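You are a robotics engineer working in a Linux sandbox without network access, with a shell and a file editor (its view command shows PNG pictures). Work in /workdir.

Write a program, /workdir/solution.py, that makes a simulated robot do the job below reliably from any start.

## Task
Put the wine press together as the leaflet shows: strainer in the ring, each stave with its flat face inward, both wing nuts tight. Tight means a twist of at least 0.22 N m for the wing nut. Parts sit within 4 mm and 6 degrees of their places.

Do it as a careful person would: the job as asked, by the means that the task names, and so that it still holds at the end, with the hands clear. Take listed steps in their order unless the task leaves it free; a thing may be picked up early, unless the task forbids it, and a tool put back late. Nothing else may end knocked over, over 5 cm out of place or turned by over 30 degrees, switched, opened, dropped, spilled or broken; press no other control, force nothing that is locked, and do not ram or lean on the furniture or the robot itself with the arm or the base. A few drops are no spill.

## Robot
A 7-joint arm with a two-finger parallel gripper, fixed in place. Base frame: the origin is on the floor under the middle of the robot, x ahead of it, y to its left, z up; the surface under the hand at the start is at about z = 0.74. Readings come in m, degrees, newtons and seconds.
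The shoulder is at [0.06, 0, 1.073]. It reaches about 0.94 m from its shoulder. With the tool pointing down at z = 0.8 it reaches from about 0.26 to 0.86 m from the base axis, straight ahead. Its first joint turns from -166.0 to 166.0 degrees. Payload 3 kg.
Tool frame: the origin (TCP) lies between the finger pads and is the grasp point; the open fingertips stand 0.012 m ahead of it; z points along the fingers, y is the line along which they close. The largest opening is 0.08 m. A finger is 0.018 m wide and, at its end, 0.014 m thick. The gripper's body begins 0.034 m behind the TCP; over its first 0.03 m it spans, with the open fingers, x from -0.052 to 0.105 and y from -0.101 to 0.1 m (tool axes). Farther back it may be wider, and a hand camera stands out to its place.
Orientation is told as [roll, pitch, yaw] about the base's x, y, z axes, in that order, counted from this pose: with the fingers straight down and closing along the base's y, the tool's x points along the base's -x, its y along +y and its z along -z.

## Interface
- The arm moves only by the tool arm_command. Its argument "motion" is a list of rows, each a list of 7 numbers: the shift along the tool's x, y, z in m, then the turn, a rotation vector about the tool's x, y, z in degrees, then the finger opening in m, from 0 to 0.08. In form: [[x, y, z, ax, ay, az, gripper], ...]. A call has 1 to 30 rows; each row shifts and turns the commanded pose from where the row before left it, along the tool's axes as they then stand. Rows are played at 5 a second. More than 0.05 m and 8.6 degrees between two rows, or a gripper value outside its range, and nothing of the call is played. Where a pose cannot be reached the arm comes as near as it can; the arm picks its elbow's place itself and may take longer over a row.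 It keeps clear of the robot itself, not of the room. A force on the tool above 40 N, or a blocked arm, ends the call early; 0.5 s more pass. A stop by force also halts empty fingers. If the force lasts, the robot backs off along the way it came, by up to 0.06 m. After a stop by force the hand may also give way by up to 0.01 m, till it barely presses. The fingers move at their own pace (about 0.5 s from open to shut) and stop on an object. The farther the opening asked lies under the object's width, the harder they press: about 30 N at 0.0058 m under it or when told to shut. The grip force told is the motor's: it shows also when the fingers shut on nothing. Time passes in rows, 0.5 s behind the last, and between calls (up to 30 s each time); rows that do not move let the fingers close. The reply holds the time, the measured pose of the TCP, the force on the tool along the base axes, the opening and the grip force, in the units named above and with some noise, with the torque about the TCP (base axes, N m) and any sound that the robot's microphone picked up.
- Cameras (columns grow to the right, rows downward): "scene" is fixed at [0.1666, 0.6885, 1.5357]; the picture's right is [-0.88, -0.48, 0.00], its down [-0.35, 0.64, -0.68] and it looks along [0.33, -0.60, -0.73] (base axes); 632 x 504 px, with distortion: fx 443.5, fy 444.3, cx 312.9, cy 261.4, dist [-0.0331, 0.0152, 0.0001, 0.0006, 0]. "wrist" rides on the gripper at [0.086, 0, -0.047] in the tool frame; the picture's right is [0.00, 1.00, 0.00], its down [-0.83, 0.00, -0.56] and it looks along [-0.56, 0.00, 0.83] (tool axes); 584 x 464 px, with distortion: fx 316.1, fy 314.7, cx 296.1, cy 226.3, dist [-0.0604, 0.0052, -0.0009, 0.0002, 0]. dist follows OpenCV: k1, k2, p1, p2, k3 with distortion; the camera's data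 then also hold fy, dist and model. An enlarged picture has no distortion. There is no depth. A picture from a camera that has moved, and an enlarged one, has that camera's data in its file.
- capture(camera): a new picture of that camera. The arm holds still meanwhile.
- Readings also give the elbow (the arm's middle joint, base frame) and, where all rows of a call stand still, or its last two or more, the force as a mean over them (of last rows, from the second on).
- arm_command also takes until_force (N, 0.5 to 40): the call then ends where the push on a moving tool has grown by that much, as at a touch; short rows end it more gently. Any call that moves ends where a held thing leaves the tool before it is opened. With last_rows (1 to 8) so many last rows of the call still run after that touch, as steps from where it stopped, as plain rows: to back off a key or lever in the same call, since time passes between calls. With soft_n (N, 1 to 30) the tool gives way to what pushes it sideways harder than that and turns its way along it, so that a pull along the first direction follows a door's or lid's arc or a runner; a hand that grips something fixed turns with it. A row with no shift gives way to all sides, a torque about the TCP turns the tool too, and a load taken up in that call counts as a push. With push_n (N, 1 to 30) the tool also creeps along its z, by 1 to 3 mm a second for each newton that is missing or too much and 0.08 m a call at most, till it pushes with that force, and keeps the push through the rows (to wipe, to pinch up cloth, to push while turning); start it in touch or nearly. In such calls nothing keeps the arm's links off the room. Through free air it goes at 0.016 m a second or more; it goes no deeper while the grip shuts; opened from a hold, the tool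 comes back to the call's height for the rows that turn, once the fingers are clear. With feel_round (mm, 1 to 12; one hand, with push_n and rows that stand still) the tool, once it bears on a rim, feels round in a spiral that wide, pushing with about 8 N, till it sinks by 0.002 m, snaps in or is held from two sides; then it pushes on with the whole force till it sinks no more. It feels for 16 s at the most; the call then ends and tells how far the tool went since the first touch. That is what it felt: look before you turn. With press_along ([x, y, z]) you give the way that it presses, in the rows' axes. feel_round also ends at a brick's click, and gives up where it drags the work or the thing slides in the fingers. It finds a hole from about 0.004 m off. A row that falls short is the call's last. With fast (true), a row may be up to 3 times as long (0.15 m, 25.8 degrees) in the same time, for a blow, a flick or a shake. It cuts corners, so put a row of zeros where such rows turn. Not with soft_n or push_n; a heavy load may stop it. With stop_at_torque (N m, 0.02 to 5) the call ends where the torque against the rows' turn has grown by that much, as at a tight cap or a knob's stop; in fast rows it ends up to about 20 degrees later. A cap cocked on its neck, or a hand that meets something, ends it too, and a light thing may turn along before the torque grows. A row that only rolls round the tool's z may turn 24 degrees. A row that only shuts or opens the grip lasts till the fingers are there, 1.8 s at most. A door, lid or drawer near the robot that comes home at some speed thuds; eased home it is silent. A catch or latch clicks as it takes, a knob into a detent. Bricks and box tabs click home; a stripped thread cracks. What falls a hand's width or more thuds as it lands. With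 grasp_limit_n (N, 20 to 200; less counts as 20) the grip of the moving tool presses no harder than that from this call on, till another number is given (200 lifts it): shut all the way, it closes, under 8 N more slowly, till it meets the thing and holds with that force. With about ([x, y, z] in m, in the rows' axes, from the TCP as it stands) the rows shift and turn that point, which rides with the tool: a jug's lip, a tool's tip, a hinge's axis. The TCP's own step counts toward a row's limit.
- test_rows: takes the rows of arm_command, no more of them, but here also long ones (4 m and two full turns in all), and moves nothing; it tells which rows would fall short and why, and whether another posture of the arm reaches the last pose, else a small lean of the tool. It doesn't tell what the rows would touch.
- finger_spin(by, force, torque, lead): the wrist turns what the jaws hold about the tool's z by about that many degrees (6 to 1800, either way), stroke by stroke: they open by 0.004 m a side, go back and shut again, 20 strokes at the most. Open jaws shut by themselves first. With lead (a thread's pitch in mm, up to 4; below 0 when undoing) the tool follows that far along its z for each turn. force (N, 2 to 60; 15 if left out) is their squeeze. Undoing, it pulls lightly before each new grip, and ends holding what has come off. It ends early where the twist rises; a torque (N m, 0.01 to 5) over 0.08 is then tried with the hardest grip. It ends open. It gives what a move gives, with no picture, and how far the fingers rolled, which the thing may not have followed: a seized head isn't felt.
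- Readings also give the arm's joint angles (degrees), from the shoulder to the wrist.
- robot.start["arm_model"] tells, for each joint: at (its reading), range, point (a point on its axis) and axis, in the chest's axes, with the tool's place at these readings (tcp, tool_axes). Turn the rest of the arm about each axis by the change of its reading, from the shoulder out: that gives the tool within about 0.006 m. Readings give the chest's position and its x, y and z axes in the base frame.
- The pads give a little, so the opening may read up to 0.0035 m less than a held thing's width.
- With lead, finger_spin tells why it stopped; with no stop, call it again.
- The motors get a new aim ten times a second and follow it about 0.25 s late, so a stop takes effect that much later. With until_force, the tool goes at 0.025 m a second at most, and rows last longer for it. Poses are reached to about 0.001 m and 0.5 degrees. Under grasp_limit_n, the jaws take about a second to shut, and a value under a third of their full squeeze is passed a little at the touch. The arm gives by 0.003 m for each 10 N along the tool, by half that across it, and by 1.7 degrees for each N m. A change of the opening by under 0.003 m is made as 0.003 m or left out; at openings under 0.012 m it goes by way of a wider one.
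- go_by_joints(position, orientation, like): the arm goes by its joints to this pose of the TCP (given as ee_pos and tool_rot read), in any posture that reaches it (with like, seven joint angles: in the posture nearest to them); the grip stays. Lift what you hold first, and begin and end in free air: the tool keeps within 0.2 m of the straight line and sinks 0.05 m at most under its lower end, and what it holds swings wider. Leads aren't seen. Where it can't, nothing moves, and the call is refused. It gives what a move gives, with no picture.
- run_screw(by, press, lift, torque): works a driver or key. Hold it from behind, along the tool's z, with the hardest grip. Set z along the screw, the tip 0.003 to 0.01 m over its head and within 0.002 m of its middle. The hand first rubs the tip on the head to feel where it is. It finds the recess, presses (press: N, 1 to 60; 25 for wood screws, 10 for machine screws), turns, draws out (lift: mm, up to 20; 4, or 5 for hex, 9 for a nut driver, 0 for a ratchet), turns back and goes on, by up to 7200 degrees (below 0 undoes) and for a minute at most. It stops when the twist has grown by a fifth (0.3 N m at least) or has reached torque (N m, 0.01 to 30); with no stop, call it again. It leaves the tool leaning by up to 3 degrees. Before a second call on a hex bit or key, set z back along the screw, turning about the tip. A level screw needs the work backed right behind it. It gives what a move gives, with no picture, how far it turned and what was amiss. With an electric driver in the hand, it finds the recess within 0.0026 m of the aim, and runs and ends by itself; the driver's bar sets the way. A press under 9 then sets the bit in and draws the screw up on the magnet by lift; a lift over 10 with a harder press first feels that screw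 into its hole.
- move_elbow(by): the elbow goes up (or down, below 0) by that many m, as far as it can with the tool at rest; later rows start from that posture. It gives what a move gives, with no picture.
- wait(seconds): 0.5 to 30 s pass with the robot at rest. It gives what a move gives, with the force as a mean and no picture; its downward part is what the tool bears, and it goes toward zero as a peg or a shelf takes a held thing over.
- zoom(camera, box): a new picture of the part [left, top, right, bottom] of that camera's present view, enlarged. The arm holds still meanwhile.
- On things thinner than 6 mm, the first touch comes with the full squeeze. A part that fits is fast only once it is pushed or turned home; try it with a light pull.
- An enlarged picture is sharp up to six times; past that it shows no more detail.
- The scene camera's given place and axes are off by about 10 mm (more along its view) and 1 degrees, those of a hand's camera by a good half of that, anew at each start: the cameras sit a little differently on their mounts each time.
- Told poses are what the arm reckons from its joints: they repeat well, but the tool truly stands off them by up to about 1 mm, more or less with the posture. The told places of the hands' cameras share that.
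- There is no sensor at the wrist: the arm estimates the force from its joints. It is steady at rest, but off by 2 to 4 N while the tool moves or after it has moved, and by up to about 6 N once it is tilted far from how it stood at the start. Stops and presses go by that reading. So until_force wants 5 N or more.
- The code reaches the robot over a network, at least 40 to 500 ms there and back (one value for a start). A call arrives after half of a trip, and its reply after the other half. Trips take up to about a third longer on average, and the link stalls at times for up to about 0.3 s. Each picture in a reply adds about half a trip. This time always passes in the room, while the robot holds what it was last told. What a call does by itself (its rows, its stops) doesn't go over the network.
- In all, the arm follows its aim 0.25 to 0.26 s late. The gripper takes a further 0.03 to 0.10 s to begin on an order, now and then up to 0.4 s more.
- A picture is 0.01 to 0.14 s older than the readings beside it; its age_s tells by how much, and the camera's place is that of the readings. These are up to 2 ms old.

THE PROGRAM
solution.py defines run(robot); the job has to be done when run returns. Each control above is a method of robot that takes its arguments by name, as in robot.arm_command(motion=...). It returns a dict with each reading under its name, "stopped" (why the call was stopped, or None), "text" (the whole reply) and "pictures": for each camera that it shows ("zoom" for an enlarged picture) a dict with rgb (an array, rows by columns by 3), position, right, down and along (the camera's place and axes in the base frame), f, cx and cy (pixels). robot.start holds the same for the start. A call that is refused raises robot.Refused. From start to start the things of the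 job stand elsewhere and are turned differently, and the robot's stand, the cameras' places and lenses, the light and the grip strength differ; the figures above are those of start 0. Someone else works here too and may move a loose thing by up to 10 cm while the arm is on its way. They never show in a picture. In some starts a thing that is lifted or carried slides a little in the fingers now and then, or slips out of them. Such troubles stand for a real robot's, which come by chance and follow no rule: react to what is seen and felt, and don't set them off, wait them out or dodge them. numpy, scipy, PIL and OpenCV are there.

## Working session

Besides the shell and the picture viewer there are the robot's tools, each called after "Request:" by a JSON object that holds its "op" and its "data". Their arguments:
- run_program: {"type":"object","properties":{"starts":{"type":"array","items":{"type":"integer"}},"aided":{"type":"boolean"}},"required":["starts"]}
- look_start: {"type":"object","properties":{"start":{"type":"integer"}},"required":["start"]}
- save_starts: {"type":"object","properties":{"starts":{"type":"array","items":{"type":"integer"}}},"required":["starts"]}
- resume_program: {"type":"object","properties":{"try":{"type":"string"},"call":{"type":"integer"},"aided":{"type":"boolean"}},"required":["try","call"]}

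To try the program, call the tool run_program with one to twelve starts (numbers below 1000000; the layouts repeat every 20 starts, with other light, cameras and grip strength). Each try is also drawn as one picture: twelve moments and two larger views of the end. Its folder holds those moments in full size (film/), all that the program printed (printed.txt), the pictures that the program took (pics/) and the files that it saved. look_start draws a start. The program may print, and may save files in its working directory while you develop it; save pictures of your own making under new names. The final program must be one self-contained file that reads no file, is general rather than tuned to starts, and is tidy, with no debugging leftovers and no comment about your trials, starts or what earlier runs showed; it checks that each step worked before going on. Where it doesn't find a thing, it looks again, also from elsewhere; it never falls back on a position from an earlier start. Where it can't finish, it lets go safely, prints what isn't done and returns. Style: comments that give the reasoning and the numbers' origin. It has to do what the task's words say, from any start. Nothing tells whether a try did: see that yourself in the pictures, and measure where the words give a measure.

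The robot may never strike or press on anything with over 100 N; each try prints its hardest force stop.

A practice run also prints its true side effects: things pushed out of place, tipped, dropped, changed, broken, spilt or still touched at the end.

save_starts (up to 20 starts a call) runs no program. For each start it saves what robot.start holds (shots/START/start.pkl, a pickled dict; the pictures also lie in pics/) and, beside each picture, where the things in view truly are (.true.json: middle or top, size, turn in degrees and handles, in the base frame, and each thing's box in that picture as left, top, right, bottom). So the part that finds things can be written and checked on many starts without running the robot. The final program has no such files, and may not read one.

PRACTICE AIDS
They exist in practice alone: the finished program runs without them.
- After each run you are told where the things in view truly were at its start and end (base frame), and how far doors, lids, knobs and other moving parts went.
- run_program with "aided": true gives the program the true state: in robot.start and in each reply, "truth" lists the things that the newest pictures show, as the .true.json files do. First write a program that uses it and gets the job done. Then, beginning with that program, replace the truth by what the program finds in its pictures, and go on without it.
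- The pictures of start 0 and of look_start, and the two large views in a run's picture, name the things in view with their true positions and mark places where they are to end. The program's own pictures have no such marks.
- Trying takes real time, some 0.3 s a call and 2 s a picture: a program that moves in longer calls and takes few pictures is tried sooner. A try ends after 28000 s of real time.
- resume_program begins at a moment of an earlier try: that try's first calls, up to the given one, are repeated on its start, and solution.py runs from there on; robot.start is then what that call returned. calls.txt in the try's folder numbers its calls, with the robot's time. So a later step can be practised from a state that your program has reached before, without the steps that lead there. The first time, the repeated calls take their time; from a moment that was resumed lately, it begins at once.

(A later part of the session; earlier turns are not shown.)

```bash
cd /workdir && ls -la . src dev && cat mk.sh && wc -l src/*.py && cat src/a_geometry.py
```

```text
.:
total 132
drwxr-xr-x 10 agent agent  4096 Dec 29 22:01 .
drwxr-xr-x 22 root  root   4096 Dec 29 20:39 ..
drwxr-xr-x  2 agent agent  4096 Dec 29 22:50 __pycache__
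drwxr-xr-x  2 agent agent  4096 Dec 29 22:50 dev
-rwxr-xr-x  1 agent agent    96 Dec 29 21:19 mk.sh
-rw-r--r--  1 agent agent   808 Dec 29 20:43 mont.py
drwxr-xr-x  2 agent agent  4096 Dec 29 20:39 pics
drwxr-xr-x 24 agent agent  4096 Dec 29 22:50 runs
drwxr-xr-x 22 agent agent  4096 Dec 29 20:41 shots
-rw-r--r--  1 agent agent 83228 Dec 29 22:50 solution.py
drwxr-xr-x  2 agent agent  4096 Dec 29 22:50 src
drwxr-xr-x  3 agent agent  4096 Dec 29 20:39 start0
drwxr-xr-x  2 agent agent  4096 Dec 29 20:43 v

dev:
total 92
drwxr-xr-x  2 agent agent 4096 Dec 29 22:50 .
drwxr-xr-x 10 agent agent 4096 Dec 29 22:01 ..
-rw-r--r--  1 agent agent 1614 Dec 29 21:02 base0.py
-rw-r--r--  1 agent agent 1599 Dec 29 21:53 c1.py
-rw-r--r--  1 agent agent  972 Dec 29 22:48 c2.py
-rw-r--r--  1 agent agent 3550 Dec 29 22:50 dbg.py
-rw-r--r--  1 agent agent  987 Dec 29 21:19 e1.py
-rw-r--r--  1 agent agent 4397 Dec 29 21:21 e2.py
-rw-r--r--  1 agent agent 4007 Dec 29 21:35 e2a.py
-rw-r--r--  1 agent agent 4019 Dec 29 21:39 e3.py
-rw-r--r--  1 agent agent  802 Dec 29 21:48 e4.py
-rw-r--r--  1 agent agent  447 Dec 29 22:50 e5.py
-rw-r--r--  1 agent agent 3533 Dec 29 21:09 exp.py
-rw-r--r--  1 agent agent  933 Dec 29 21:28 layouts.py
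-rw-r--r--  1 agent agent 1532 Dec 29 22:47 lib.py
-rw-r--r--  1 agent agent  661 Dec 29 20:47 m1.py
-rw-r--r--  1 agent agent 1731 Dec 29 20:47 m2.py
-rw-r--r--  1 agent agent 2762 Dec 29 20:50 m3.py
-rw-r--r--  1 agent agent 2950 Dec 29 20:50 m4.py
-rw-r--r--  1 agent agent 4791 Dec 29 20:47 meas.py
-rw-r--r--  1 agent agent 1020 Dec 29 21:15 t1.py

src:
total 100
drwxr-xr-x  2 agent agent  4096 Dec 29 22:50 .
drwxr-xr-x 10 agent agent  4096 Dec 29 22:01 ..
-rw-r--r--  1 agent agent 13836 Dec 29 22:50 a_geometry.py
-rw-r--r--  1 agent agent 12895 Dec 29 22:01 b_vision.py
-rw-r--r--  1 agent agent  8716 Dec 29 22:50 c_arm.py
-rw-r--r--  1 agent agent 18279 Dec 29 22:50 d_bench.py
-rw-r--r--  1 agent agent 12025 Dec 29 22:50 e_handler.py
-rw-r--r--  1 agent agent  9442 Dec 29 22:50 f_nuts.py
-rw-r--r--  1 agent agent  4038 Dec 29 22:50 g_job.py
#!/bin/sh
cd /workdir; cat src/[a-y]_*.py "$@" > solution.py; python3 -m py_compile solution.py
  331 src/a_geometry.py
  255 src/b_vision.py
  193 src/c_arm.py
  354 src/d_bench.py
  237 src/e_handler.py
  177 src/f_nuts.py
   86 src/g_job.py
 1633 total
"""Assemble the wine press as its leaflet shows.

Order of the leaflet: ring into the pan, strainer into the ring, twice six staves,
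hoop, crossbar, two wing nuts.

Every part is found by its colour and outline in a picture laid flat on the table, and
then measured by fitting a model of its edges to an enlarged wrist picture.  The same
fit tells how a part hangs in the fingers and whether it sits in its place afterwards.

Lengths are in metres and angles in degrees.  Poses are 4 x 4 matrices.  The sizes of the
parts were measured in enlarged pictures, those of the hand come from the robot's data.
"""
import copy
import functools
import heapq
import itertools

import cv2
import numpy as np
from scipy.optimize import least_squares
from scipy.spatial.transform import Rotation

# ---------------------------------------------------------------------------- poses

UP = np.array([0.0, 0.0, 1.0])


def shift(x=0.0, y=0.0, z=0.0):
    T = np.eye(4)
    T[:3, 3] = x, y, z
    return T


def turn(x=0.0, y=0.0, z=0.0):
    """Rotation by a rotation vector."""
    T = np.eye(4)
    T[:3, :3] = cv2.Rodrigues(np.radians([x, y, z]))[0]
    return T


def step(d):
    """Six numbers, a shift and a rotation vector, as a pose."""
    return shift(*d[:3]) @ turn(*d[3:6])


def as_step(T):
    return np.r_[T[:3, 3], Rotation.from_matrix(T[:3, :3]).as_rotvec(degrees=True)]


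def inv(T):
    return np.linalg.inv(T)


def apply(T, points):
    return np.asarray(points) @ T[:3, :3].T + T[:3, 3]


def at(T):
    return T[:3, 3].copy()


def norm(v):
    return np.linalg.norm(v, axis=-1)


def bearing(v):
    return np.degrees(np.arctan2(v[1], v[0]))


def heading(angle):
    """The level unit vector of a bearing."""
    a = np.radians(angle)
    return np.array([np.cos(a), np.sin(a), 0 * a]).T


def yaw_of(T):
    return bearing(T[:3, 0])


def lean_of(T):
    return np.degrees(np.arccos(np.clip(T[2, 2], -1, 1)))


def wrap(angle, period=360.0):
    return (angle + period / 2) % period - period / 2


def level(position, yaw=0.0):
    return shift(*position) @ turn(z=yaw)


def swung(T, point, angle):
    """A pose turned about the vertical through a point."""
    return level(point, angle) @ shift(*-point) @ T


def hand_down(position, yaw, pitch=0.0):
    """Tool pose with the fingers down.  The camera is on the side opposite to yaw; a
    positive pitch lifts it, and at 34 degrees it looks straight down."""
    return level(position, yaw) @ turn(y=pitch) @ turn(y=180)


# --------------------------------------------------------------------------- shapes

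SKIN = 0.0002   # solids shrink by this in sight tests, so that they do not hide their own edges


def steps(a, b, spacing):
    return np.linspace(a, b, 2 + int(np.max(np.abs(b - a)) / spacing))


def line_points(a, b, spacing):
    n = max(2, int(norm(b - a) / spacing))
    share = (np.arange(n) + 1) / (n + 1)
    return np.c_[a + np.outer(share, b - a), np.tile((b - a) / norm(b - a), (n, 1))]


class Shape:
    """A profile drawn out along z.  edges says which of its edges show in pictures
    ("all", "top" or None); a shape that is not solid hides nothing."""

    def __init__(self, z0, z1, pose, edges, solid):
        self.z0, self.z1, self.edges, self.solid = z0, z1, edges, solid
        self.pose = np.eye(4) if pose is None else pose

    def heights(self):
        return {"all": (self.z0, self.z1), "top": (self.z1,)}[self.edges]

    def between_ends(self, P, D):
        """The stretch of each ray P + t D, 0 < t < 1, between the shape's two ends."""
        ends = (np.array([[self.z0 + SKIN], [self.z1 - SKIN]]) - P[:, 2]) / (D[:, 2] + 1e-12)
        return np.maximum(ends.min(0), 0), np.minimum(ends.max(0), 1)

    def distance(self, P):
        """Signed distance of points; beside corners it errs on the small side."""
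        side = self.profile_distance(P[..., :2])
        end = np.maximum(self.z0 - P[..., 2], P[..., 2] - self.z1)
        return np.hypot(np.maximum(side, 0), np.maximum(end, 0)) + np.minimum(np.maximum(side, end), 0)

    def surface(self, spacing):
        """Points all over the surface, in the axes of the part that the shape belongs to."""
        rim = self.rim(spacing)
        spans = [steps(lo, hi, spacing) for lo, hi in zip(rim.min(0), rim.max(0))]
        face = np.array(list(itertools.product(*spans)))
        face = face[self.profile_distance(face) < -0.001]
        layers = [(rim, z) for z in steps(self.z0, self.z1, spacing)] + [(face, self.z0), (face, self.z1)]
        return apply(self.pose, np.vstack([np.c_[xy, np.full(len(xy), z)] for xy, z in layers]))


class Prism(Shape):
    """Corners run anticlockwise; a solid prism has to be convex."""

    def __init__(self, corners, z0, z1, pose=None, edges="all", solid=True):
        super().__init__(z0, z1, pose, edges, solid)
        self.corners = np.array(corners, float)
        sides = np.roll(self.corners, -1, 0) - self.corners
        self.normals = sides[:, ::-1] * [1, -1] / norm(sides)[:, None]
        self.offsets = (self.normals * self.corners).sum(1)

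    def profile_distance(self, xy):
        return (xy @ self.normals.T - self.offsets).max(-1)

    def rim(self, spacing):
        return np.vstack([steps(a, b, spacing)[1:] for a, b in zip(self.corners, np.roll(self.corners, -1, 0))])

    def blocks(self, P, D):
        first, last = self.between_ends(P, D)
        rate = D[:, :2] @ self.normals.T + 1e-12
        cross = (self.offsets - SKIN - P[:, :2] @ self.normals.T) / rate
        return (np.maximum(first, np.where(rate < 0, cross, 0).max(1))
                < np.minimum(last, np.where(rate > 0, cross, 1).min(1)))

    def outline(self, eye, spacing):
        lines = []
        for a, b in zip(self.corners, np.roll(self.corners, -1, 0)):
            lines += [(np.r_[a, z], np.r_[b, z]) for z in self.heights()]
            if self.edges == "all":
                lines.append((np.r_[a, self.z0], np.r_[a, self.z1]))
        return np.vstack([line_points(a, b, spacing) for a, b in lines])


class Tube(Shape):
    def __init__(self, inner, outer, z0, z1, pose=None, edges="all", solid=True):
        super().__init__(z0, z1, pose, edges, solid)
        self.inner, self.outer = inner, outer

    def profile_distance(self, xy):
        r = norm(xy)
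        return np.maximum(r - self.outer, self.inner - r) if self.inner else r - self.outer

    def rim(self, spacing):
        angles = np.linspace(0, 360, max(8, int(2 * np.pi * self.outer / spacing)), endpoint=False)
        return self.outer * heading(angles)[:, :2]

    def blocks(self, P, D):
        first, last = self.between_ends(P, D)
        speed = (D[:, :2] ** 2).sum(1) + 1e-12
        nearest = np.clip(-(P[:, :2] * D[:, :2]).sum(1) / speed, first, last)
        r_first, r_near, r_last = (norm(P[:, :2] + t[:, None] * D[:, :2]) for t in (first, nearest, last))
        return (first < last) & (r_near < self.outer - SKIN) & (np.maximum(r_first, r_last) > self.inner + SKIN)

    def outline(self, eye, spacing):
        rows = []
        for r, z in itertools.product([r for r in (self.inner, self.outer) if r], self.heights()):
            a = np.linspace(0, 2 * np.pi, max(12, int(2 * np.pi * r / spacing)), endpoint=False)
            rows.append(np.c_[r * np.cos(a), r * np.sin(a), z + 0 * a, -np.sin(a), np.cos(a), 0 * a])
        if self.edges == "all" and norm(eye[:2]) > 1.5 * self.outer:
            for side in (-1, 1):   # the two lines where the sight grazes the mantle
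                a = np.arctan2(eye[1], eye[0]) + side * np.arccos(self.outer / norm(eye[:2]))
                xy = self.outer * np.array([np.cos(a), np.sin(a)])
                rows.append(line_points(np.r_[xy, self.z0], np.r_[xy, self.z1], spacing))
        return np.vstack(rows)


def box(x0, x1, y0, y1, z0, z1, **options):
    return Prism([(x0, y0), (x1, y0), (x1, y1), (x0, y1)], z0, z1, **options)


def place(shapes, pose):
    """A body: a list of (shape, the shape's pose)."""
    return [(shape, pose @ shape.pose) for shape in shapes]


def moved(body, T):
    return [(shape, T @ pose) for shape, pose in body]


def surface(shapes, spacing=0.007):
    """The spacing is under the width of the thinnest things that stand about: studs and handle."""
    return np.vstack([shape.surface(spacing) for shape in shapes if shape.solid])


def hidden(points, eye, body):
    out = np.zeros(len(points), bool)
    for shape, pose in body:
        if shape.solid:
            back = inv(pose)
            P = apply(back, points)
            out |= shape.blocks(P, apply(back, eye) - P)
    return out


def distance(points, body):
    return np.min([shape.distance(apply(inv(pose), points)) for shape, pose in body if shape.solid], axis=0)


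# ---------------------------------------------------------------------------- parts
# A part's origin is the middle of its underside, with z up as it sits in the press.

SIDEWAYS = turn(x=90)   # for profiles drawn in x and z

# Pan: x runs through the posts, and the spout is at -y.
PAN_FLOOR, PAN_RIM, POST_X, POST_SHOULDER, STUD_TOP = 0.045, 0.0577, 0.104, 0.172, 0.196
SPOUT = (0.0, -0.095, 0.042)
PAN = [Tube(0.0818, 0.0871, 0.036, PAN_RIM, edges="top"), Tube(0, 0.085, 0.0, PAN_FLOOR, edges=None),
       box(-0.006, 0.006, -0.11, -0.085, 0.025, 0.05, edges=None)]
for half in (turn(), turn(z=180)):
    PAN += [box(0.085, 0.117, -0.0125, 0.0125, 0.036, 0.0485, pose=half, edges="top"),
            Tube(0, 0.007, 0.047, POST_SHOULDER, pose=half @ shift(POST_X)),
            Tube(0, 0.004, POST_SHOULDER - 0.001, STUD_TOP - 0.001, pose=half @ shift(POST_X), edges=None),
            Tube(0, 0.003, POST_SHOULDER, STUD_TOP, pose=half @ shift(POST_X), edges="top")]
    for corner in (half @ turn(z=45), half @ turn(z=135)):   # a foot, and a lug that centres the ring
        PAN += [box(0.06, 0.1, -0.008, 0.008, 0, 0.036, pose=corner, edges=None),
                box(0.0695, 0.076, -0.005, 0.005, 0.04, PAN_RIM, pose=corner, edges=None)]
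STUD = [Tube(0, 0.004, -0.009, -0.001), Tube(0, 0.003, -0.002, 0, edges="top")]   # from its tip down

# Ring: twelve slots, the first on x.  Of bright metal only the top face shows, since the
# sides mirror the table.
RING_IN, RING_OUT, RING_HEIGHT, SLOT_RADIUS, SLOT_FLOOR = 0.0473, 0.068, 0.02, 0.057, 0.004
SLOTS = [turn(z=30 * k) @ shift(SLOT_RADIUS, 0, SLOT_FLOOR) for k in range(12)]
RING = [Tube(RING_IN, RING_OUT, 0, RING_HEIGHT, edges="top")]
RING += [box(-0.00516, 0.00516, -0.01216, 0.01216, 0, RING_HEIGHT - SLOT_FLOOR, pose=slot, edges="top", solid=False)
         for slot in SLOTS]

KNOB_TOP = 0.032
STRAINER = [Tube(0, 0.0463, 0, 0.004, edges="top"), Tube(0, 0.0045, 0.003, 0.019, edges=None),
            Tube(0, 0.009, 0.018, KNOB_TOP, edges="top")]

# Stave: the flat face is at -x; the other face is stepped back at both ends.
STAVE_LENGTH, TENON, HOOP_STEP = 0.105, 0.016, 0.0904
STAVE = [box(-0.005, 0.005, -0.0119, 0.0119, 0, STAVE_LENGTH, edges=None),
         box(0, 0.008, -0.0119, 0.0119, TENON, HOOP_STEP, edges=None),
         Prism([(-0.005, 0), (0.005, 0), (0.005, TENON), (0.008, TENON), (0.008, HOOP_STEP), (0.005, HOOP_STEP),
                (0.005, STAVE_LENGTH), (-0.005, STAVE_LENGTH)], -0.0119, 0.0119, pose=SIDEWAYS, solid=False)]

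RACK_TOP = 0.0217
RACK_HOLES = [shift(0.052 * (i - 1), 0.056 * (j - 1.5), 0.006) for i in range(3) for j in range(4)]
RACK = [box(-0.072, 0.072, -0.1092, 0.1092, 0, RACK_TOP)]
RACK += [box(-0.0055, 0.0055, -0.0125, 0.0125, 0, RACK_TOP - 0.006, pose=hole, edges="top", solid=False)
         for hole in RACK_HOLES]

HOOP_IN, HOOP_OUT, HOOP_HEIGHT = 0.0633, 0.0684, 0.018
HOOP = [Tube(HOOP_IN, HOOP_OUT, 0, HOOP_HEIGHT)]

# Crossbar with its pressing plate, spindle and handle; the bar and the handle run along x.
BAR_BOTTOM, BAR_TOP, HANDLE_HEIGHT = 0.032, 0.046, 0.118
ALONG_HANDLE = shift(z=HANDLE_HEIGHT) @ turn(y=90)
CROSSBAR = [box(-0.118, 0.118, -0.015, 0.015, BAR_BOTTOM, BAR_TOP), Tube(0, 0.049, 0, 0.011, edges="top"),
            Tube(0, 0.012, 0.01, 0.058, edges=None), Tube(0, 0.006, 0.05, 0.11, edges=None),
            Tube(0, 0.01, 0.106, 0.126, edges="top"), Tube(0, 0.004, -0.05, 0.05, pose=ALONG_HANDLE, edges=None),
            Tube(0, 0.007, 0.047, 0.065, pose=ALONG_HANDLE), Tube(0, 0.007, -0.065, -0.047, pose=ALONG_HANDLE)]
CROSSBAR += [Tube(0, 0.0048, 0, BAR_TOP, pose=shift(x), edges="top", solid=False) for x in (-POST_X, POST_X)]

# Wing nut: the wings lie in x and z.  Their outer edges are parallel, which makes a grip.
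HUB_RADIUS, HUB_HEIGHT, WING_REACH, WING_MIDDLE, WING_HALF = 0.0096, 0.012, 0.0228, 0.018, 0.0022
WING = [(0.008, 0.002), (0.0139, 0.004), (0.0229, 0.0142), (0.0227, 0.0216), (0.019, 0.0249), (0.012, 0.0219),
        (0.008, 0.012)]
NUT = [Tube(0.004, HUB_RADIUS, 0, HUB_HEIGHT)]
NUT += [Prism(WING, -WING_HALF, WING_HALF, pose=half @ SIDEWAYS) for half in (turn(), turn(z=180))]


FINGERTIP = 0.012   # ahead of the TCP


def hand_shapes(opening):
    """The hand in tool axes: fingers, body, the housing at -x, the camera, the wrist."""
    shapes = []
    for half in (turn(), turn(z=180)):
        shapes += [box(-0.009, 0.009, opening / 2, opening / 2 + 0.014, -0.008, FINGERTIP, pose=half),
                   box(-0.011, 0.011, opening / 2 + 0.006, opening / 2 + 0.028, -0.036, -0.007, pose=half)]
    return shapes + [box(-0.0175, 0.0175, -0.101, 0.101, -0.055, -0.034),
                     box(-0.028, 0.028, -0.101, 0.101, -0.105, -0.055),
                     box(-0.052, -0.02, -0.025, 0.025, -0.1, -0.045),
                     box(0.07, 0.105, -0.02, 0.02, -0.07, -0.034), box(0.02, 0.08, -0.008, 0.008, -0.09, -0.055),
                     Tube(0, 0.05, -0.26, -0.1)]


@functools.cache
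def hand_points(opening):
    shapes = hand_shapes(opening)
    return np.vstack([surface(shapes[:-1]), surface(shapes[-1:], 0.015)])
```

```bash
cd /workdir && cat src/b_vision.py
```

```text
# --------------------------------------------------------------------------- vision

class Picture:
    """A picture with its camera's pose.  correction is what the calibration found wrong
    with the told pose, as a step in the camera's own axes."""

    def __init__(self, data, correction=(0,) * 6):
        u, _, v = np.linalg.svd(np.column_stack([data["right"], data["down"], data["along"]]))
        self.told = shift(*data["position"])
        self.told[:3, :3] = u @ v
        self.focal = np.array([data["f"], data.get("fy", data["f"])])
        self.centre = np.array([data["cx"], data["cy"]])
        self.dist = data.get("dist")
        self.size = np.array(data["rgb"].shape[1::-1])
        # Logarithms make steps of colour independent of the exposure; 16 keeps the grain
        # of dark places down.
        self.log = np.log(cv2.GaussianBlur(data["rgb"].astype(np.float32), (0, 0), 0.7) + 16)
        self.screen = []   # the hand, where it stands before the lens
        self.correct(correction)

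    def correct(self, correction):
        self.pose = self.told @ step(correction)
        self.eye = at(self.pose)

    def project(self, points):
        X = (np.asarray(points) - self.eye) @ self.pose[:3, :3]
        x = X[..., :2] / np.maximum(X[..., 2:], 1e-3)
        if self.dist is not None:
            k1, k2, p1, p2, _ = self.dist
            u, v = x[..., :1], x[..., 1:]
            r = np.minimum(u * u + v * v, 2.0)   # the polynomial is void outside the picture
            x = x * (1 + k1 * r + k2 * r * r) + np.concatenate(
                [2 * p1 * u * v + p2 * (r + 2 * u * u), p1 * (r + 2 * v * v) + 2 * p2 * u * v], -1).clip(-0.01, 0.01)
        return x * self.focal + self.centre

    def inside(self, pixels, margin=2):
        return np.all((pixels > margin) & (pixels < self.size - 1 - margin), axis=-1)

    def sample(self, pixels):
        grid = np.clip(pixels, -10, 5000).astype(np.float32)
        return cv2.remap(self.log, grid[..., 0], grid[..., 1], cv2.INTER_LINEAR, borderMode=cv2.BORDER_REPLICATE)

    def pixel_size(self, point):
        return norm(point - self.eye) / self.focal[0]


def chroma(log):
    """Red over green and green over blue."""
    return np.stack([log[..., 0] - log[..., 1], log[..., 1] - log[..., 2]], -1)


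def material(name, tint):
    """How much a chroma, counted from the table's, is that of a material (0 to 1).  The red
    paint lies near (0.7, -0.1), oak and the rack near (0.1, 0.35), steel near (-0.17, -0.05)."""
    red, yellow = tint[..., 0], tint[..., 1]
    if name == "red":
        return np.clip((red - yellow - 0.15) / 0.2, 0, 1)
    if name == "wood":
        return np.clip((yellow - 0.1) / 0.12, 0, 1) * np.clip((0.5 - red) / 0.15, 0, 1)
    return np.clip((-red - 0.04) / 0.07, 0, 1) * np.clip((0.16 - yellow) / 0.08, 0, 1)


def flat_view(picture, centre, reach, cell):
    """The chroma on a level square round centre, where it is seen, and the cells' places."""
    span = np.arange(-int(reach / cell), int(reach / cell) + 1) * cell
    points = np.stack([*np.meshgrid(span, span), np.zeros((len(span),) * 2)], -1) + centre
    pixels = picture.project(points)
    seen = picture.inside(pixels)
    if picture.screen:
        seen[seen] = ~hidden(points[seen], picture.eye, picture.screen)
    return chroma(picture.sample(pixels)), seen, points


class Stencil:
    """What a thing looks like from above: its material inside its section at some height, and
    none in a band round that.  period is the turn after which the section repeats, and within
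    the radius blind it may look like anything."""

    def __init__(self, body, height, colour, period, blind=0.0):
        self.height, self.colour = height, colour
        size = max(norm(apply(pose @ inv(shape.pose), shape.surface(0.01))[:, :2]).max() for shape, pose in body)
        self.cell = min(0.003, size / 16)
        self.reach = size + 5 * self.cell
        self.yaws = np.arange(0, period, np.degrees(2.5 * self.cell / size)) if period else [0.0]
        span = np.arange(-int(self.reach / self.cell), int(self.reach / self.cell) + 1) * self.cell
        grid = np.stack([*np.meshgrid(span, span), np.full((len(span),) * 2, height)], -1)
        self.kernels = []
        for yaw in self.yaws:
            d = np.where(norm(grid[..., :2]) < blind, np.inf, distance(grid, moved(body, turn(z=yaw)))) / self.cell
            inner, band = d < 0, (d > 2) & (d < 5)
            self.kernels.append((inner / inner.sum() - band / band.sum()).astype(np.float32))

    def matches(self, picture, table_chroma, centre, radius, count=3):
        """The best (score, pose) within radius of a point of the table; 1 is a perfect score."""
        colours, seen, points = flat_view(picture, centre + UP * self.height, radius + self.reach, self.cell)
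        # What is out of sight speaks neither for nor against a match.
        found = np.where(seen, material(self.colour, colours - table_chroma), 0.3).astype(np.float32)
        scores = np.array([cv2.filter2D(found, -1, kernel) for kernel in self.kernels])
        best, which = scores.max(0), scores.argmax(0)
        best[norm(points[..., :2] - centre[:2]) > radius] = -1
        out = []
        for _ in range(count):
            index = np.unravel_index(best.argmax(), best.shape)
            out.append((float(best[index]), level([*points[index][:2], centre[2]], self.yaws[which[index]])))
            best[norm(points - points[index]) < 0.7 * self.reach] = -1
        return out


class Edges:
    """The edges of a body that a picture should show: points, and their normals in the picture."""

    def __init__(self, picture, body, others=()):
        self.picture = picture
        spacing = 7 * picture.pixel_size(at(body[0][1]))
        rows = []
        for shape, pose in body:
            if shape.edges:
                local = shape.outline(apply(inv(pose), picture.eye), spacing)
                rows.append(np.c_[apply(pose, local[:, :3]), local[:, 3:] @ pose[:3, :3].T])
        points, tangents = np.hsplit(np.vstack(rows), 2)
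        pixels = picture.project(points)
        along = picture.project(points + 1e-4 * tangents) - pixels
        # An edge that points at the camera shows too little of itself.
        keep = picture.inside(pixels, 4) & (norm(along) > 0.25e-4 / picture.pixel_size(points))
        keep[keep] = ~hidden(points[keep], picture.eye, [*body, *others, *picture.screen])
        self.points, self.pixels = points[keep], pixels[keep]
        self.along = along[keep] / norm(along[keep])[:, None]
        self.normals = self.along[:, ::-1] * [1, -1]

    def strengths(self, reach):
        """Offsets along the normals, in half pixels, and the step of colour at each."""
        offsets = np.arange(-2 * int(reach) - 3, 2 * int(reach) + 4) / 2
        across = self.pixels[:, None] + offsets[:, None] * self.normals[:, None]
        colours = sum(self.picture.sample(across + k * self.along[:, None]) for k in (-2, 0, 2)) / 3
        change = colours[:, 2:] - colours[:, :-2]
        # Shadows change all channels alike, so a change of chroma counts extra.
        return offsets[1:-1], np.hypot(norm(change), 2 * norm(chroma(change)))

    def nearest(self, reach):
        """The offset of the clearest step near each point, and whether there is one."""
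        offsets, g = self.strengths(reach)
        peak = (g[:, 1:-1] >= g[:, :-2]) & (g[:, 1:-1] >= g[:, 2:])
        i = np.argmax(np.sqrt(g[:, 1:-1]) * peak * np.exp(-0.5 * (offsets[1:-1] / reach) ** 2), 1) + 1
        k = np.arange(len(g))
        before, top, after = g[k, i - 1], g[k, i], g[k, i + 1]
        fine = np.clip((before - after) / (before - 2 * top + after - 1e-9), -1, 1) / 4
        return offsets[i] + fine, peak[k, i - 1] & (top > FAINTEST_EDGE)

    def slopes(self, frame, spread):
        """How far the points move along their normals for a hundredth of each spread, per spread."""
        columns = []
        for d in np.diag(spread)[spread > 0]:
            there = self.picture.project(apply(frame @ step(d / 100) @ inv(frame), self.points))
            columns.append(100 * ((there - self.pixels) * self.normals).sum(1))
        return np.column_stack(columns)


FAINTEST_EDGE = 0.04   # change of log colour per pixel; the grain of the wood stays under it


def agreement(picture, body, others=()):
    """The share of a body's visible edges that the picture shows within 0.35 mm or a pixel."""
    edges = Edges(picture, body, others)
    if len(edges.points) < 12:
        return 0.0
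    limit = max(1.0, 0.00035 / picture.pixel_size(edges.points[0]))
    offsets, found = edges.nearest(2.5 * limit)
    return float(np.mean(found & (np.abs(offsets) < limit)))


def best_guess(edges, slopes, width):
    """Try a cloud of motions, narrowed round the best again and again, and return the one that
    lays most points on steps of colour."""
    reach = min(60.0, 2 * width * np.percentile(norm(slopes), 90) + 3)
    offsets, g = edges.strengths(reach)
    g = (g / (g + 2 * FAINTEST_EDGE)).astype(np.float32)
    random = np.random.default_rng(0)
    dof, rows = slopes.shape[1], np.arange(len(g))
    parents = np.zeros((1, dof))
    while True:
        blur = 0.2 * width * np.median(norm(slopes))
        cloud = parents[random.integers(len(parents), size=1200)] + width * random.normal(size=(1200, dof))
        cloud = np.vstack([parents, cloud])
        wide = cv2.dilate(g, np.ones((1, 2 * int(blur) + 1)))
        wide = cv2.GaussianBlur(wide, (0, 1), max(blur, 0.5), sigmaY=0.01)
        index = np.clip(np.rint(2 * (cloud @ slopes.T - offsets[0])), 0, len(offsets) - 1).astype(int)
        score = wide[rows, index].mean(1) - 0.002 * (cloud ** 2).sum(1)
        parents = cloud[np.argsort(-score)[:20]]
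        if blur < 0.4:
            return parents[0]
        width *= 0.4


def fit(pictures, body, frame, spread, others=()):
    """The motion that lays a body's edges on the pictures, and the agreement then.

    spread says how far the body may be off: a shift and a turn in the axes of frame, with
    zeros for what is known."""
    spread = np.array(spread, float)
    total = np.zeros(np.count_nonzero(spread))

    def motion():
        d = np.zeros(6)
        d[spread > 0] = total * spread[spread > 0]
        return frame @ step(d) @ inv(frame)

    for width in (1.0, 0.3):
        edges = Edges(pictures[0], moved(body, motion()), others)
        if len(edges.points) < 12:
            return np.eye(4), 0.0
        total = total + best_guess(edges, edges.slopes(frame, spread), width)
    for reach in (3.0, 2.0, 1.5):
        slopes, offsets = [], []
        for picture in pictures:
            edges = Edges(picture, moved(body, motion()), others)
            if len(edges.points):
                offset, found = edges.nearest(reach)
                slopes.append(edges.slopes(frame, spread)[found])
                offsets.append(offset[found])
        if not slopes:
            return np.eye(4), 0.0
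        slopes, offsets, change = np.vstack(slopes), np.concatenate(offsets), np.zeros(len(total))
        for _ in range(5):   # least squares that gives little weight to far points
            weighted = slopes.T / (1 + (3 * (offsets - slopes @ change) / reach) ** 2)
            change = np.linalg.solve(weighted @ slopes + 2 * np.eye(len(total)), weighted @ offsets - 2 * total)
        total = total + change
    return motion(), float(np.mean([agreement(p, moved(body, motion()), others) for p in pictures]))


def solve_camera(pictures, shapes, poses, height):
    """The camera's correction and the pose of a level thing, from pictures of it in which it seemed
    to have the given poses.  height is what is told of the table."""
    marks = []
    for picture, pose in zip(pictures, poses):
        edges = Edges(picture, place(shapes, pose))
        offsets, found = edges.nearest(2)
        pixels = edges.pixels + offsets[:, None] * edges.normals
        marks.append((apply(inv(pose), edges.points[found]), pixels[found], edges.normals[found]))
    guess = level([*at(poses[0])[:2], height], yaw_of(poses[0]))
    # Likely sizes: the mount's error as the robot's data give it, the thing's pose, and what
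    # the arm's own reckoning is off by in each view.
    scale = np.r_[[0.005] * 3, [0.7] * 3, 0.01, 0.01, 0.002, 0, 0, 5, [0.0004] * 3 * len(pictures)]

    def misses(x):
        values, out = x * scale, [x]
        for picture, (points, pixels, normals), wander in zip(pictures, marks, values[12:].reshape(-1, 3)):
            picture.correct(values[:6])
            there = picture.project(apply(guess @ step(values[6:12]), points) + wander)
            out.append(np.arctan(((there - pixels) * normals).sum(1)))
        return np.concatenate(out)

    best = least_squares(misses, np.zeros(len(scale))).x * scale
    return best[:6], guess @ step(best[6:12]), np.abs(best[12:]).max()
```

```bash
cd /workdir && cat src/c_arm.py
```

```text
# ------------------------------------------------------------------------------ arm

class Trouble(Exception):
    """A step did not work out."""


ROW_SHIFT, ROW_TURN = 0.045, 8.0   # a little under what a row may do
SHOULDER = np.array([0.06, 0.0, 1.073])
WRIST, WRIST_OFFSET = 0.207, 0.088   # of the last joint: behind the TCP, and off the forearm's end
STRETCH = 0.215, 0.714   # from the shoulder to the forearm's end, with the elbow folded and straight
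LANDING = 0.003   # the arm ignores the last millimetre of an aim, unless a longer row leads there


def between(A, B, share):
    T = A @ turn(*(share * as_step(inv(A) @ B)[3:]))
    T[:3, 3] = at(A) + share * (at(B) - at(A))
    return T


def line(A, B, pace=ROW_SHIFT):
    """Poses from A to B, one for each row."""
    d = as_step(inv(A) @ B)
    n = int(np.ceil(max(norm(d[:3]) / pace, norm(d[3:]) / ROW_TURN, 1)))
    return [between(A, B, (i + 1) / n) for i in range(n)]


def polar(T):
    """Bearing, radius and height of a tool pose from the shoulder, then its yaw and its lean as
    counted from that bearing.  The last joint allows yaws from -119 to 209 degrees."""
    d, ahead, back = at(T) - SHOULDER, -T[:3, 0], -T[:3, 2]
    way = bearing(d)
    yaw = bearing(ahead - (back + UP) * ahead[2] / (1 + back[2]))   # with the lean taken out
    lean = np.degrees(np.arccos(min(back[2], 1))) * heading(bearing(back) + 90 - way)
    return np.array([way, np.hypot(d[0], d[1]), d[2], wrap(yaw - way - 45) + 45, lean[0], lean[1]])


def from_polar(p):
    return level(SHOULDER, p[0]) @ shift(p[1], 0, p[2]) @ turn(p[4], p[5]) @ turn(z=p[3]) @ turn(y=180)


def arc(A, B):
    """Poses from A to B round the robot's base, which is the way the joints like to go."""
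    a, b = polar(A), polar(B)
    for n in itertools.count(1):
        poses = [from_polar(a + (b - a) * i / n) for i in range(n + 1)]
        if all(len(line(*pair)) == 1 for pair in zip(poses, poses[1:])):
            return poses[1:]


def stretch(tool):
    x, y, z = (at(tool) - SHOULDER) @ tool[:3, :3]
    return np.hypot(np.hypot(x, y) - WRIST_OFFSET, z - WRIST)


def strain(tool):
    """A cost for leaning and for coming near the ends of the arm's range; beyond them it is infinite."""
    length, (*_, yaw, lean_x, lean_y) = stretch(tool), polar(tool)
    slack = min((length - STRETCH[0]) / 0.06, (STRETCH[1] - length) / 0.03, (165 - abs(yaw - 45)) / 25)
    return 10 * max(0, 1 - slack) ** 2 + 0.1 * np.hypot(lean_x, lean_y) if slack > 0 else np.inf


def turning(A, B):
    """About how many degrees the tool turns on the way from A to B."""
    return norm((polar(A) - polar(B))[3:])


def raised(tool, height):
    """The pose at another height, drawn toward the shoulder where the arm would not reach it."""
    tool = shift(z=height - tool[2, 3]) @ tool
    while stretch(tool) > STRETCH[1]:
        tool = shift(*-0.002 * heading(polar(tool)[0])) @ tool
    return tool


class Arm:
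    """Moves the tool by poses of the base frame, and takes wrist pictures."""

    def __init__(self, robot):
        self.robot = robot
        self.bias = np.zeros(3)          # from the told tool to the frame of the wrist pictures
        self.correction = np.zeros(6)
        self.opening = 0.08
        self.note(robot.start)
        self.aim = self.pose             # the commanded pose, which the rows count from
        self.mount = inv(self.pose) @ Picture(robot.start["pictures"]["wrist"]).told
        self.lens = Picture(robot.start["pictures"]["wrist"])

    def note(self, reply):
        self.reply = reply
        self.pose = shift(*(np.array(reply["ee_pos"]) + self.bias))
        self.pose[:3, :3] = Rotation.from_euler("xyz", reply["tool_rot"], degrees=True).as_matrix()
        self.pose = self.pose @ turn(y=180)
        self.width = reply["gripper_width"]
        self.force = np.array(reply["contact_force"])

    def rows(self, poses):
        return [[*map(float, as_step(inv(A) @ B)), float(self.opening)] for A, B in zip([self.aim, *poses], poses)]

    def play(self, poses, **options):
        """Go through the poses; False if the call was stopped on the way."""
        for first in range(0, len(poses), 30):
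            part = poses[first:first + 30]
            self.note(self.robot.arm_command(motion=self.rows(part), **options))
            miss = as_step(inv(part[-1]) @ self.pose)
            if self.reply["stopped"] or norm(miss[:3]) > 0.008 or norm(miss[3:]) > 3:
                self.aim = self.pose
                return False
            self.aim = part[-1]
        return True

    def reaches(self, poses):
        few = poses[::-1][::1 + len(poses) // 30][::-1]
        try:
            return "would fall short" not in self.robot.test_rows(motion=self.rows(few))
        except self.robot.Refused:
            return False

    def follow(self, poses):
        """Go through free air."""
        poses = [self.aim, *poses]
        last = norm(at(poses[-1]) - at(poses[-2]))
        if last > 2 * LANDING:
            poses.insert(-1, between(poses[-2], poses[-1], 1 - LANDING / last))
        if not self.play(poses[1:]):
            raise Trouble(f"the arm did not get to its aim ({self.reply['stopped'] or 'out of reach'})")
        # Rounding in the rows adds up, and a load makes the arm sag; half of what is seen
        # of both is taken into the aim, the other half being noise.
        self.aim = between(self.aim, self.pose, 0.5)

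    def go(self, *poses, pace=ROW_SHIFT):
        self.follow([p for A, B in zip([self.aim, *poses], poses) for p in line(A, B, pace)])

    def feel(self, pose, force=6.0):
        """Go slowly toward a pose; True if the tool met something on the way.  The force reading
        wanders by a few newtons, so a touch counts only if it comes again at once."""
        while True:
            start = at(self.aim)
            way = line(self.aim, pose, LANDING if norm(at(pose) - start) < 0.03 else 0.005)
            if self.play(way, until_force=force):
                return False
            if norm(at(pose) - start) - norm(at(pose) - at(self.pose)) < 0.0012:
                return True

    def grip(self, opening):
        self.opening = opening
        self.play([self.aim])
        self.rest()

    def rest(self):
        """Let the arm settle: a picture may be older than the readings by a seventh of a second."""
        self.play([self.aim, self.aim])

    def mind_elbow(self):
        """The elbow wanders sideways in time, and down toward the things on the table."""
        elbow, wrist = np.array(self.reply["elbow"]) - SHOULDER, apply(self.pose, [0, 0, -WRIST]) - SHOULDER
        if abs(elbow @ heading(bearing(wrist) + 90)) > 0.1:
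            self.note(self.robot.move_elbow(by=0.2))
            self.aim = self.pose

    def match_frames(self, pictures):
        """The told places of tool and camera differ by the mount, which turns with the tool, and
        by a millimetre or so that does not.  Pictures at several turns tell the two apart."""
        turns = np.vstack([np.c_[np.eye(3), picture.tool[:3, :3]] for picture in pictures])
        gaps = np.concatenate([at(picture.told) - at(picture.tool) for picture in pictures])
        bias, self.mount[:3, 3] = np.split(np.linalg.lstsq(turns, gaps)[0], 2)
        self.bias = self.bias + bias
        self.pose, self.aim = shift(*bias) @ self.pose, shift(*bias) @ self.aim

    def view(self, target, yaw, pitch, height):
        """The tool pose at some height that has a point in the middle of the picture."""
        eye = hand_down([0, 0, height], yaw, pitch) @ self.mount
        seen = apply(eye, [0, 0, (target[2] - eye[2, 3]) / eye[2, 2]])
        return hand_down(target - seen + UP * height, yaw, pitch)

    def picture(self, points=None):
        """A wrist picture, enlarged so that it just shows the points."""
        if points is None:
            data = self.robot.capture(camera="wrist")["pictures"]["wrist"]
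        else:
            self.lens.told = self.pose @ self.mount
            self.lens.correct(self.correction)
            pixels, size = self.lens.project(points).clip(0, self.lens.size), self.lens.size
            # Past six times an enlargement shows no more detail.
            half = size / 2 * np.clip((np.ptp(pixels, axis=0) / size).max(), 1 / 6, 0.98)
            middle = np.clip((pixels.min(0) + pixels.max(0)) / 2, half, size - half)
            data = self.robot.zoom(camera="wrist", box=[int(v) for v in (*(middle - half), *(middle + half))])
            data = data["pictures"]["zoom"]
        picture = Picture(data, self.correction)
        picture.tool = self.pose
        picture.screen = place(hand_shapes(self.width)[:4], self.pose)
        return picture
```

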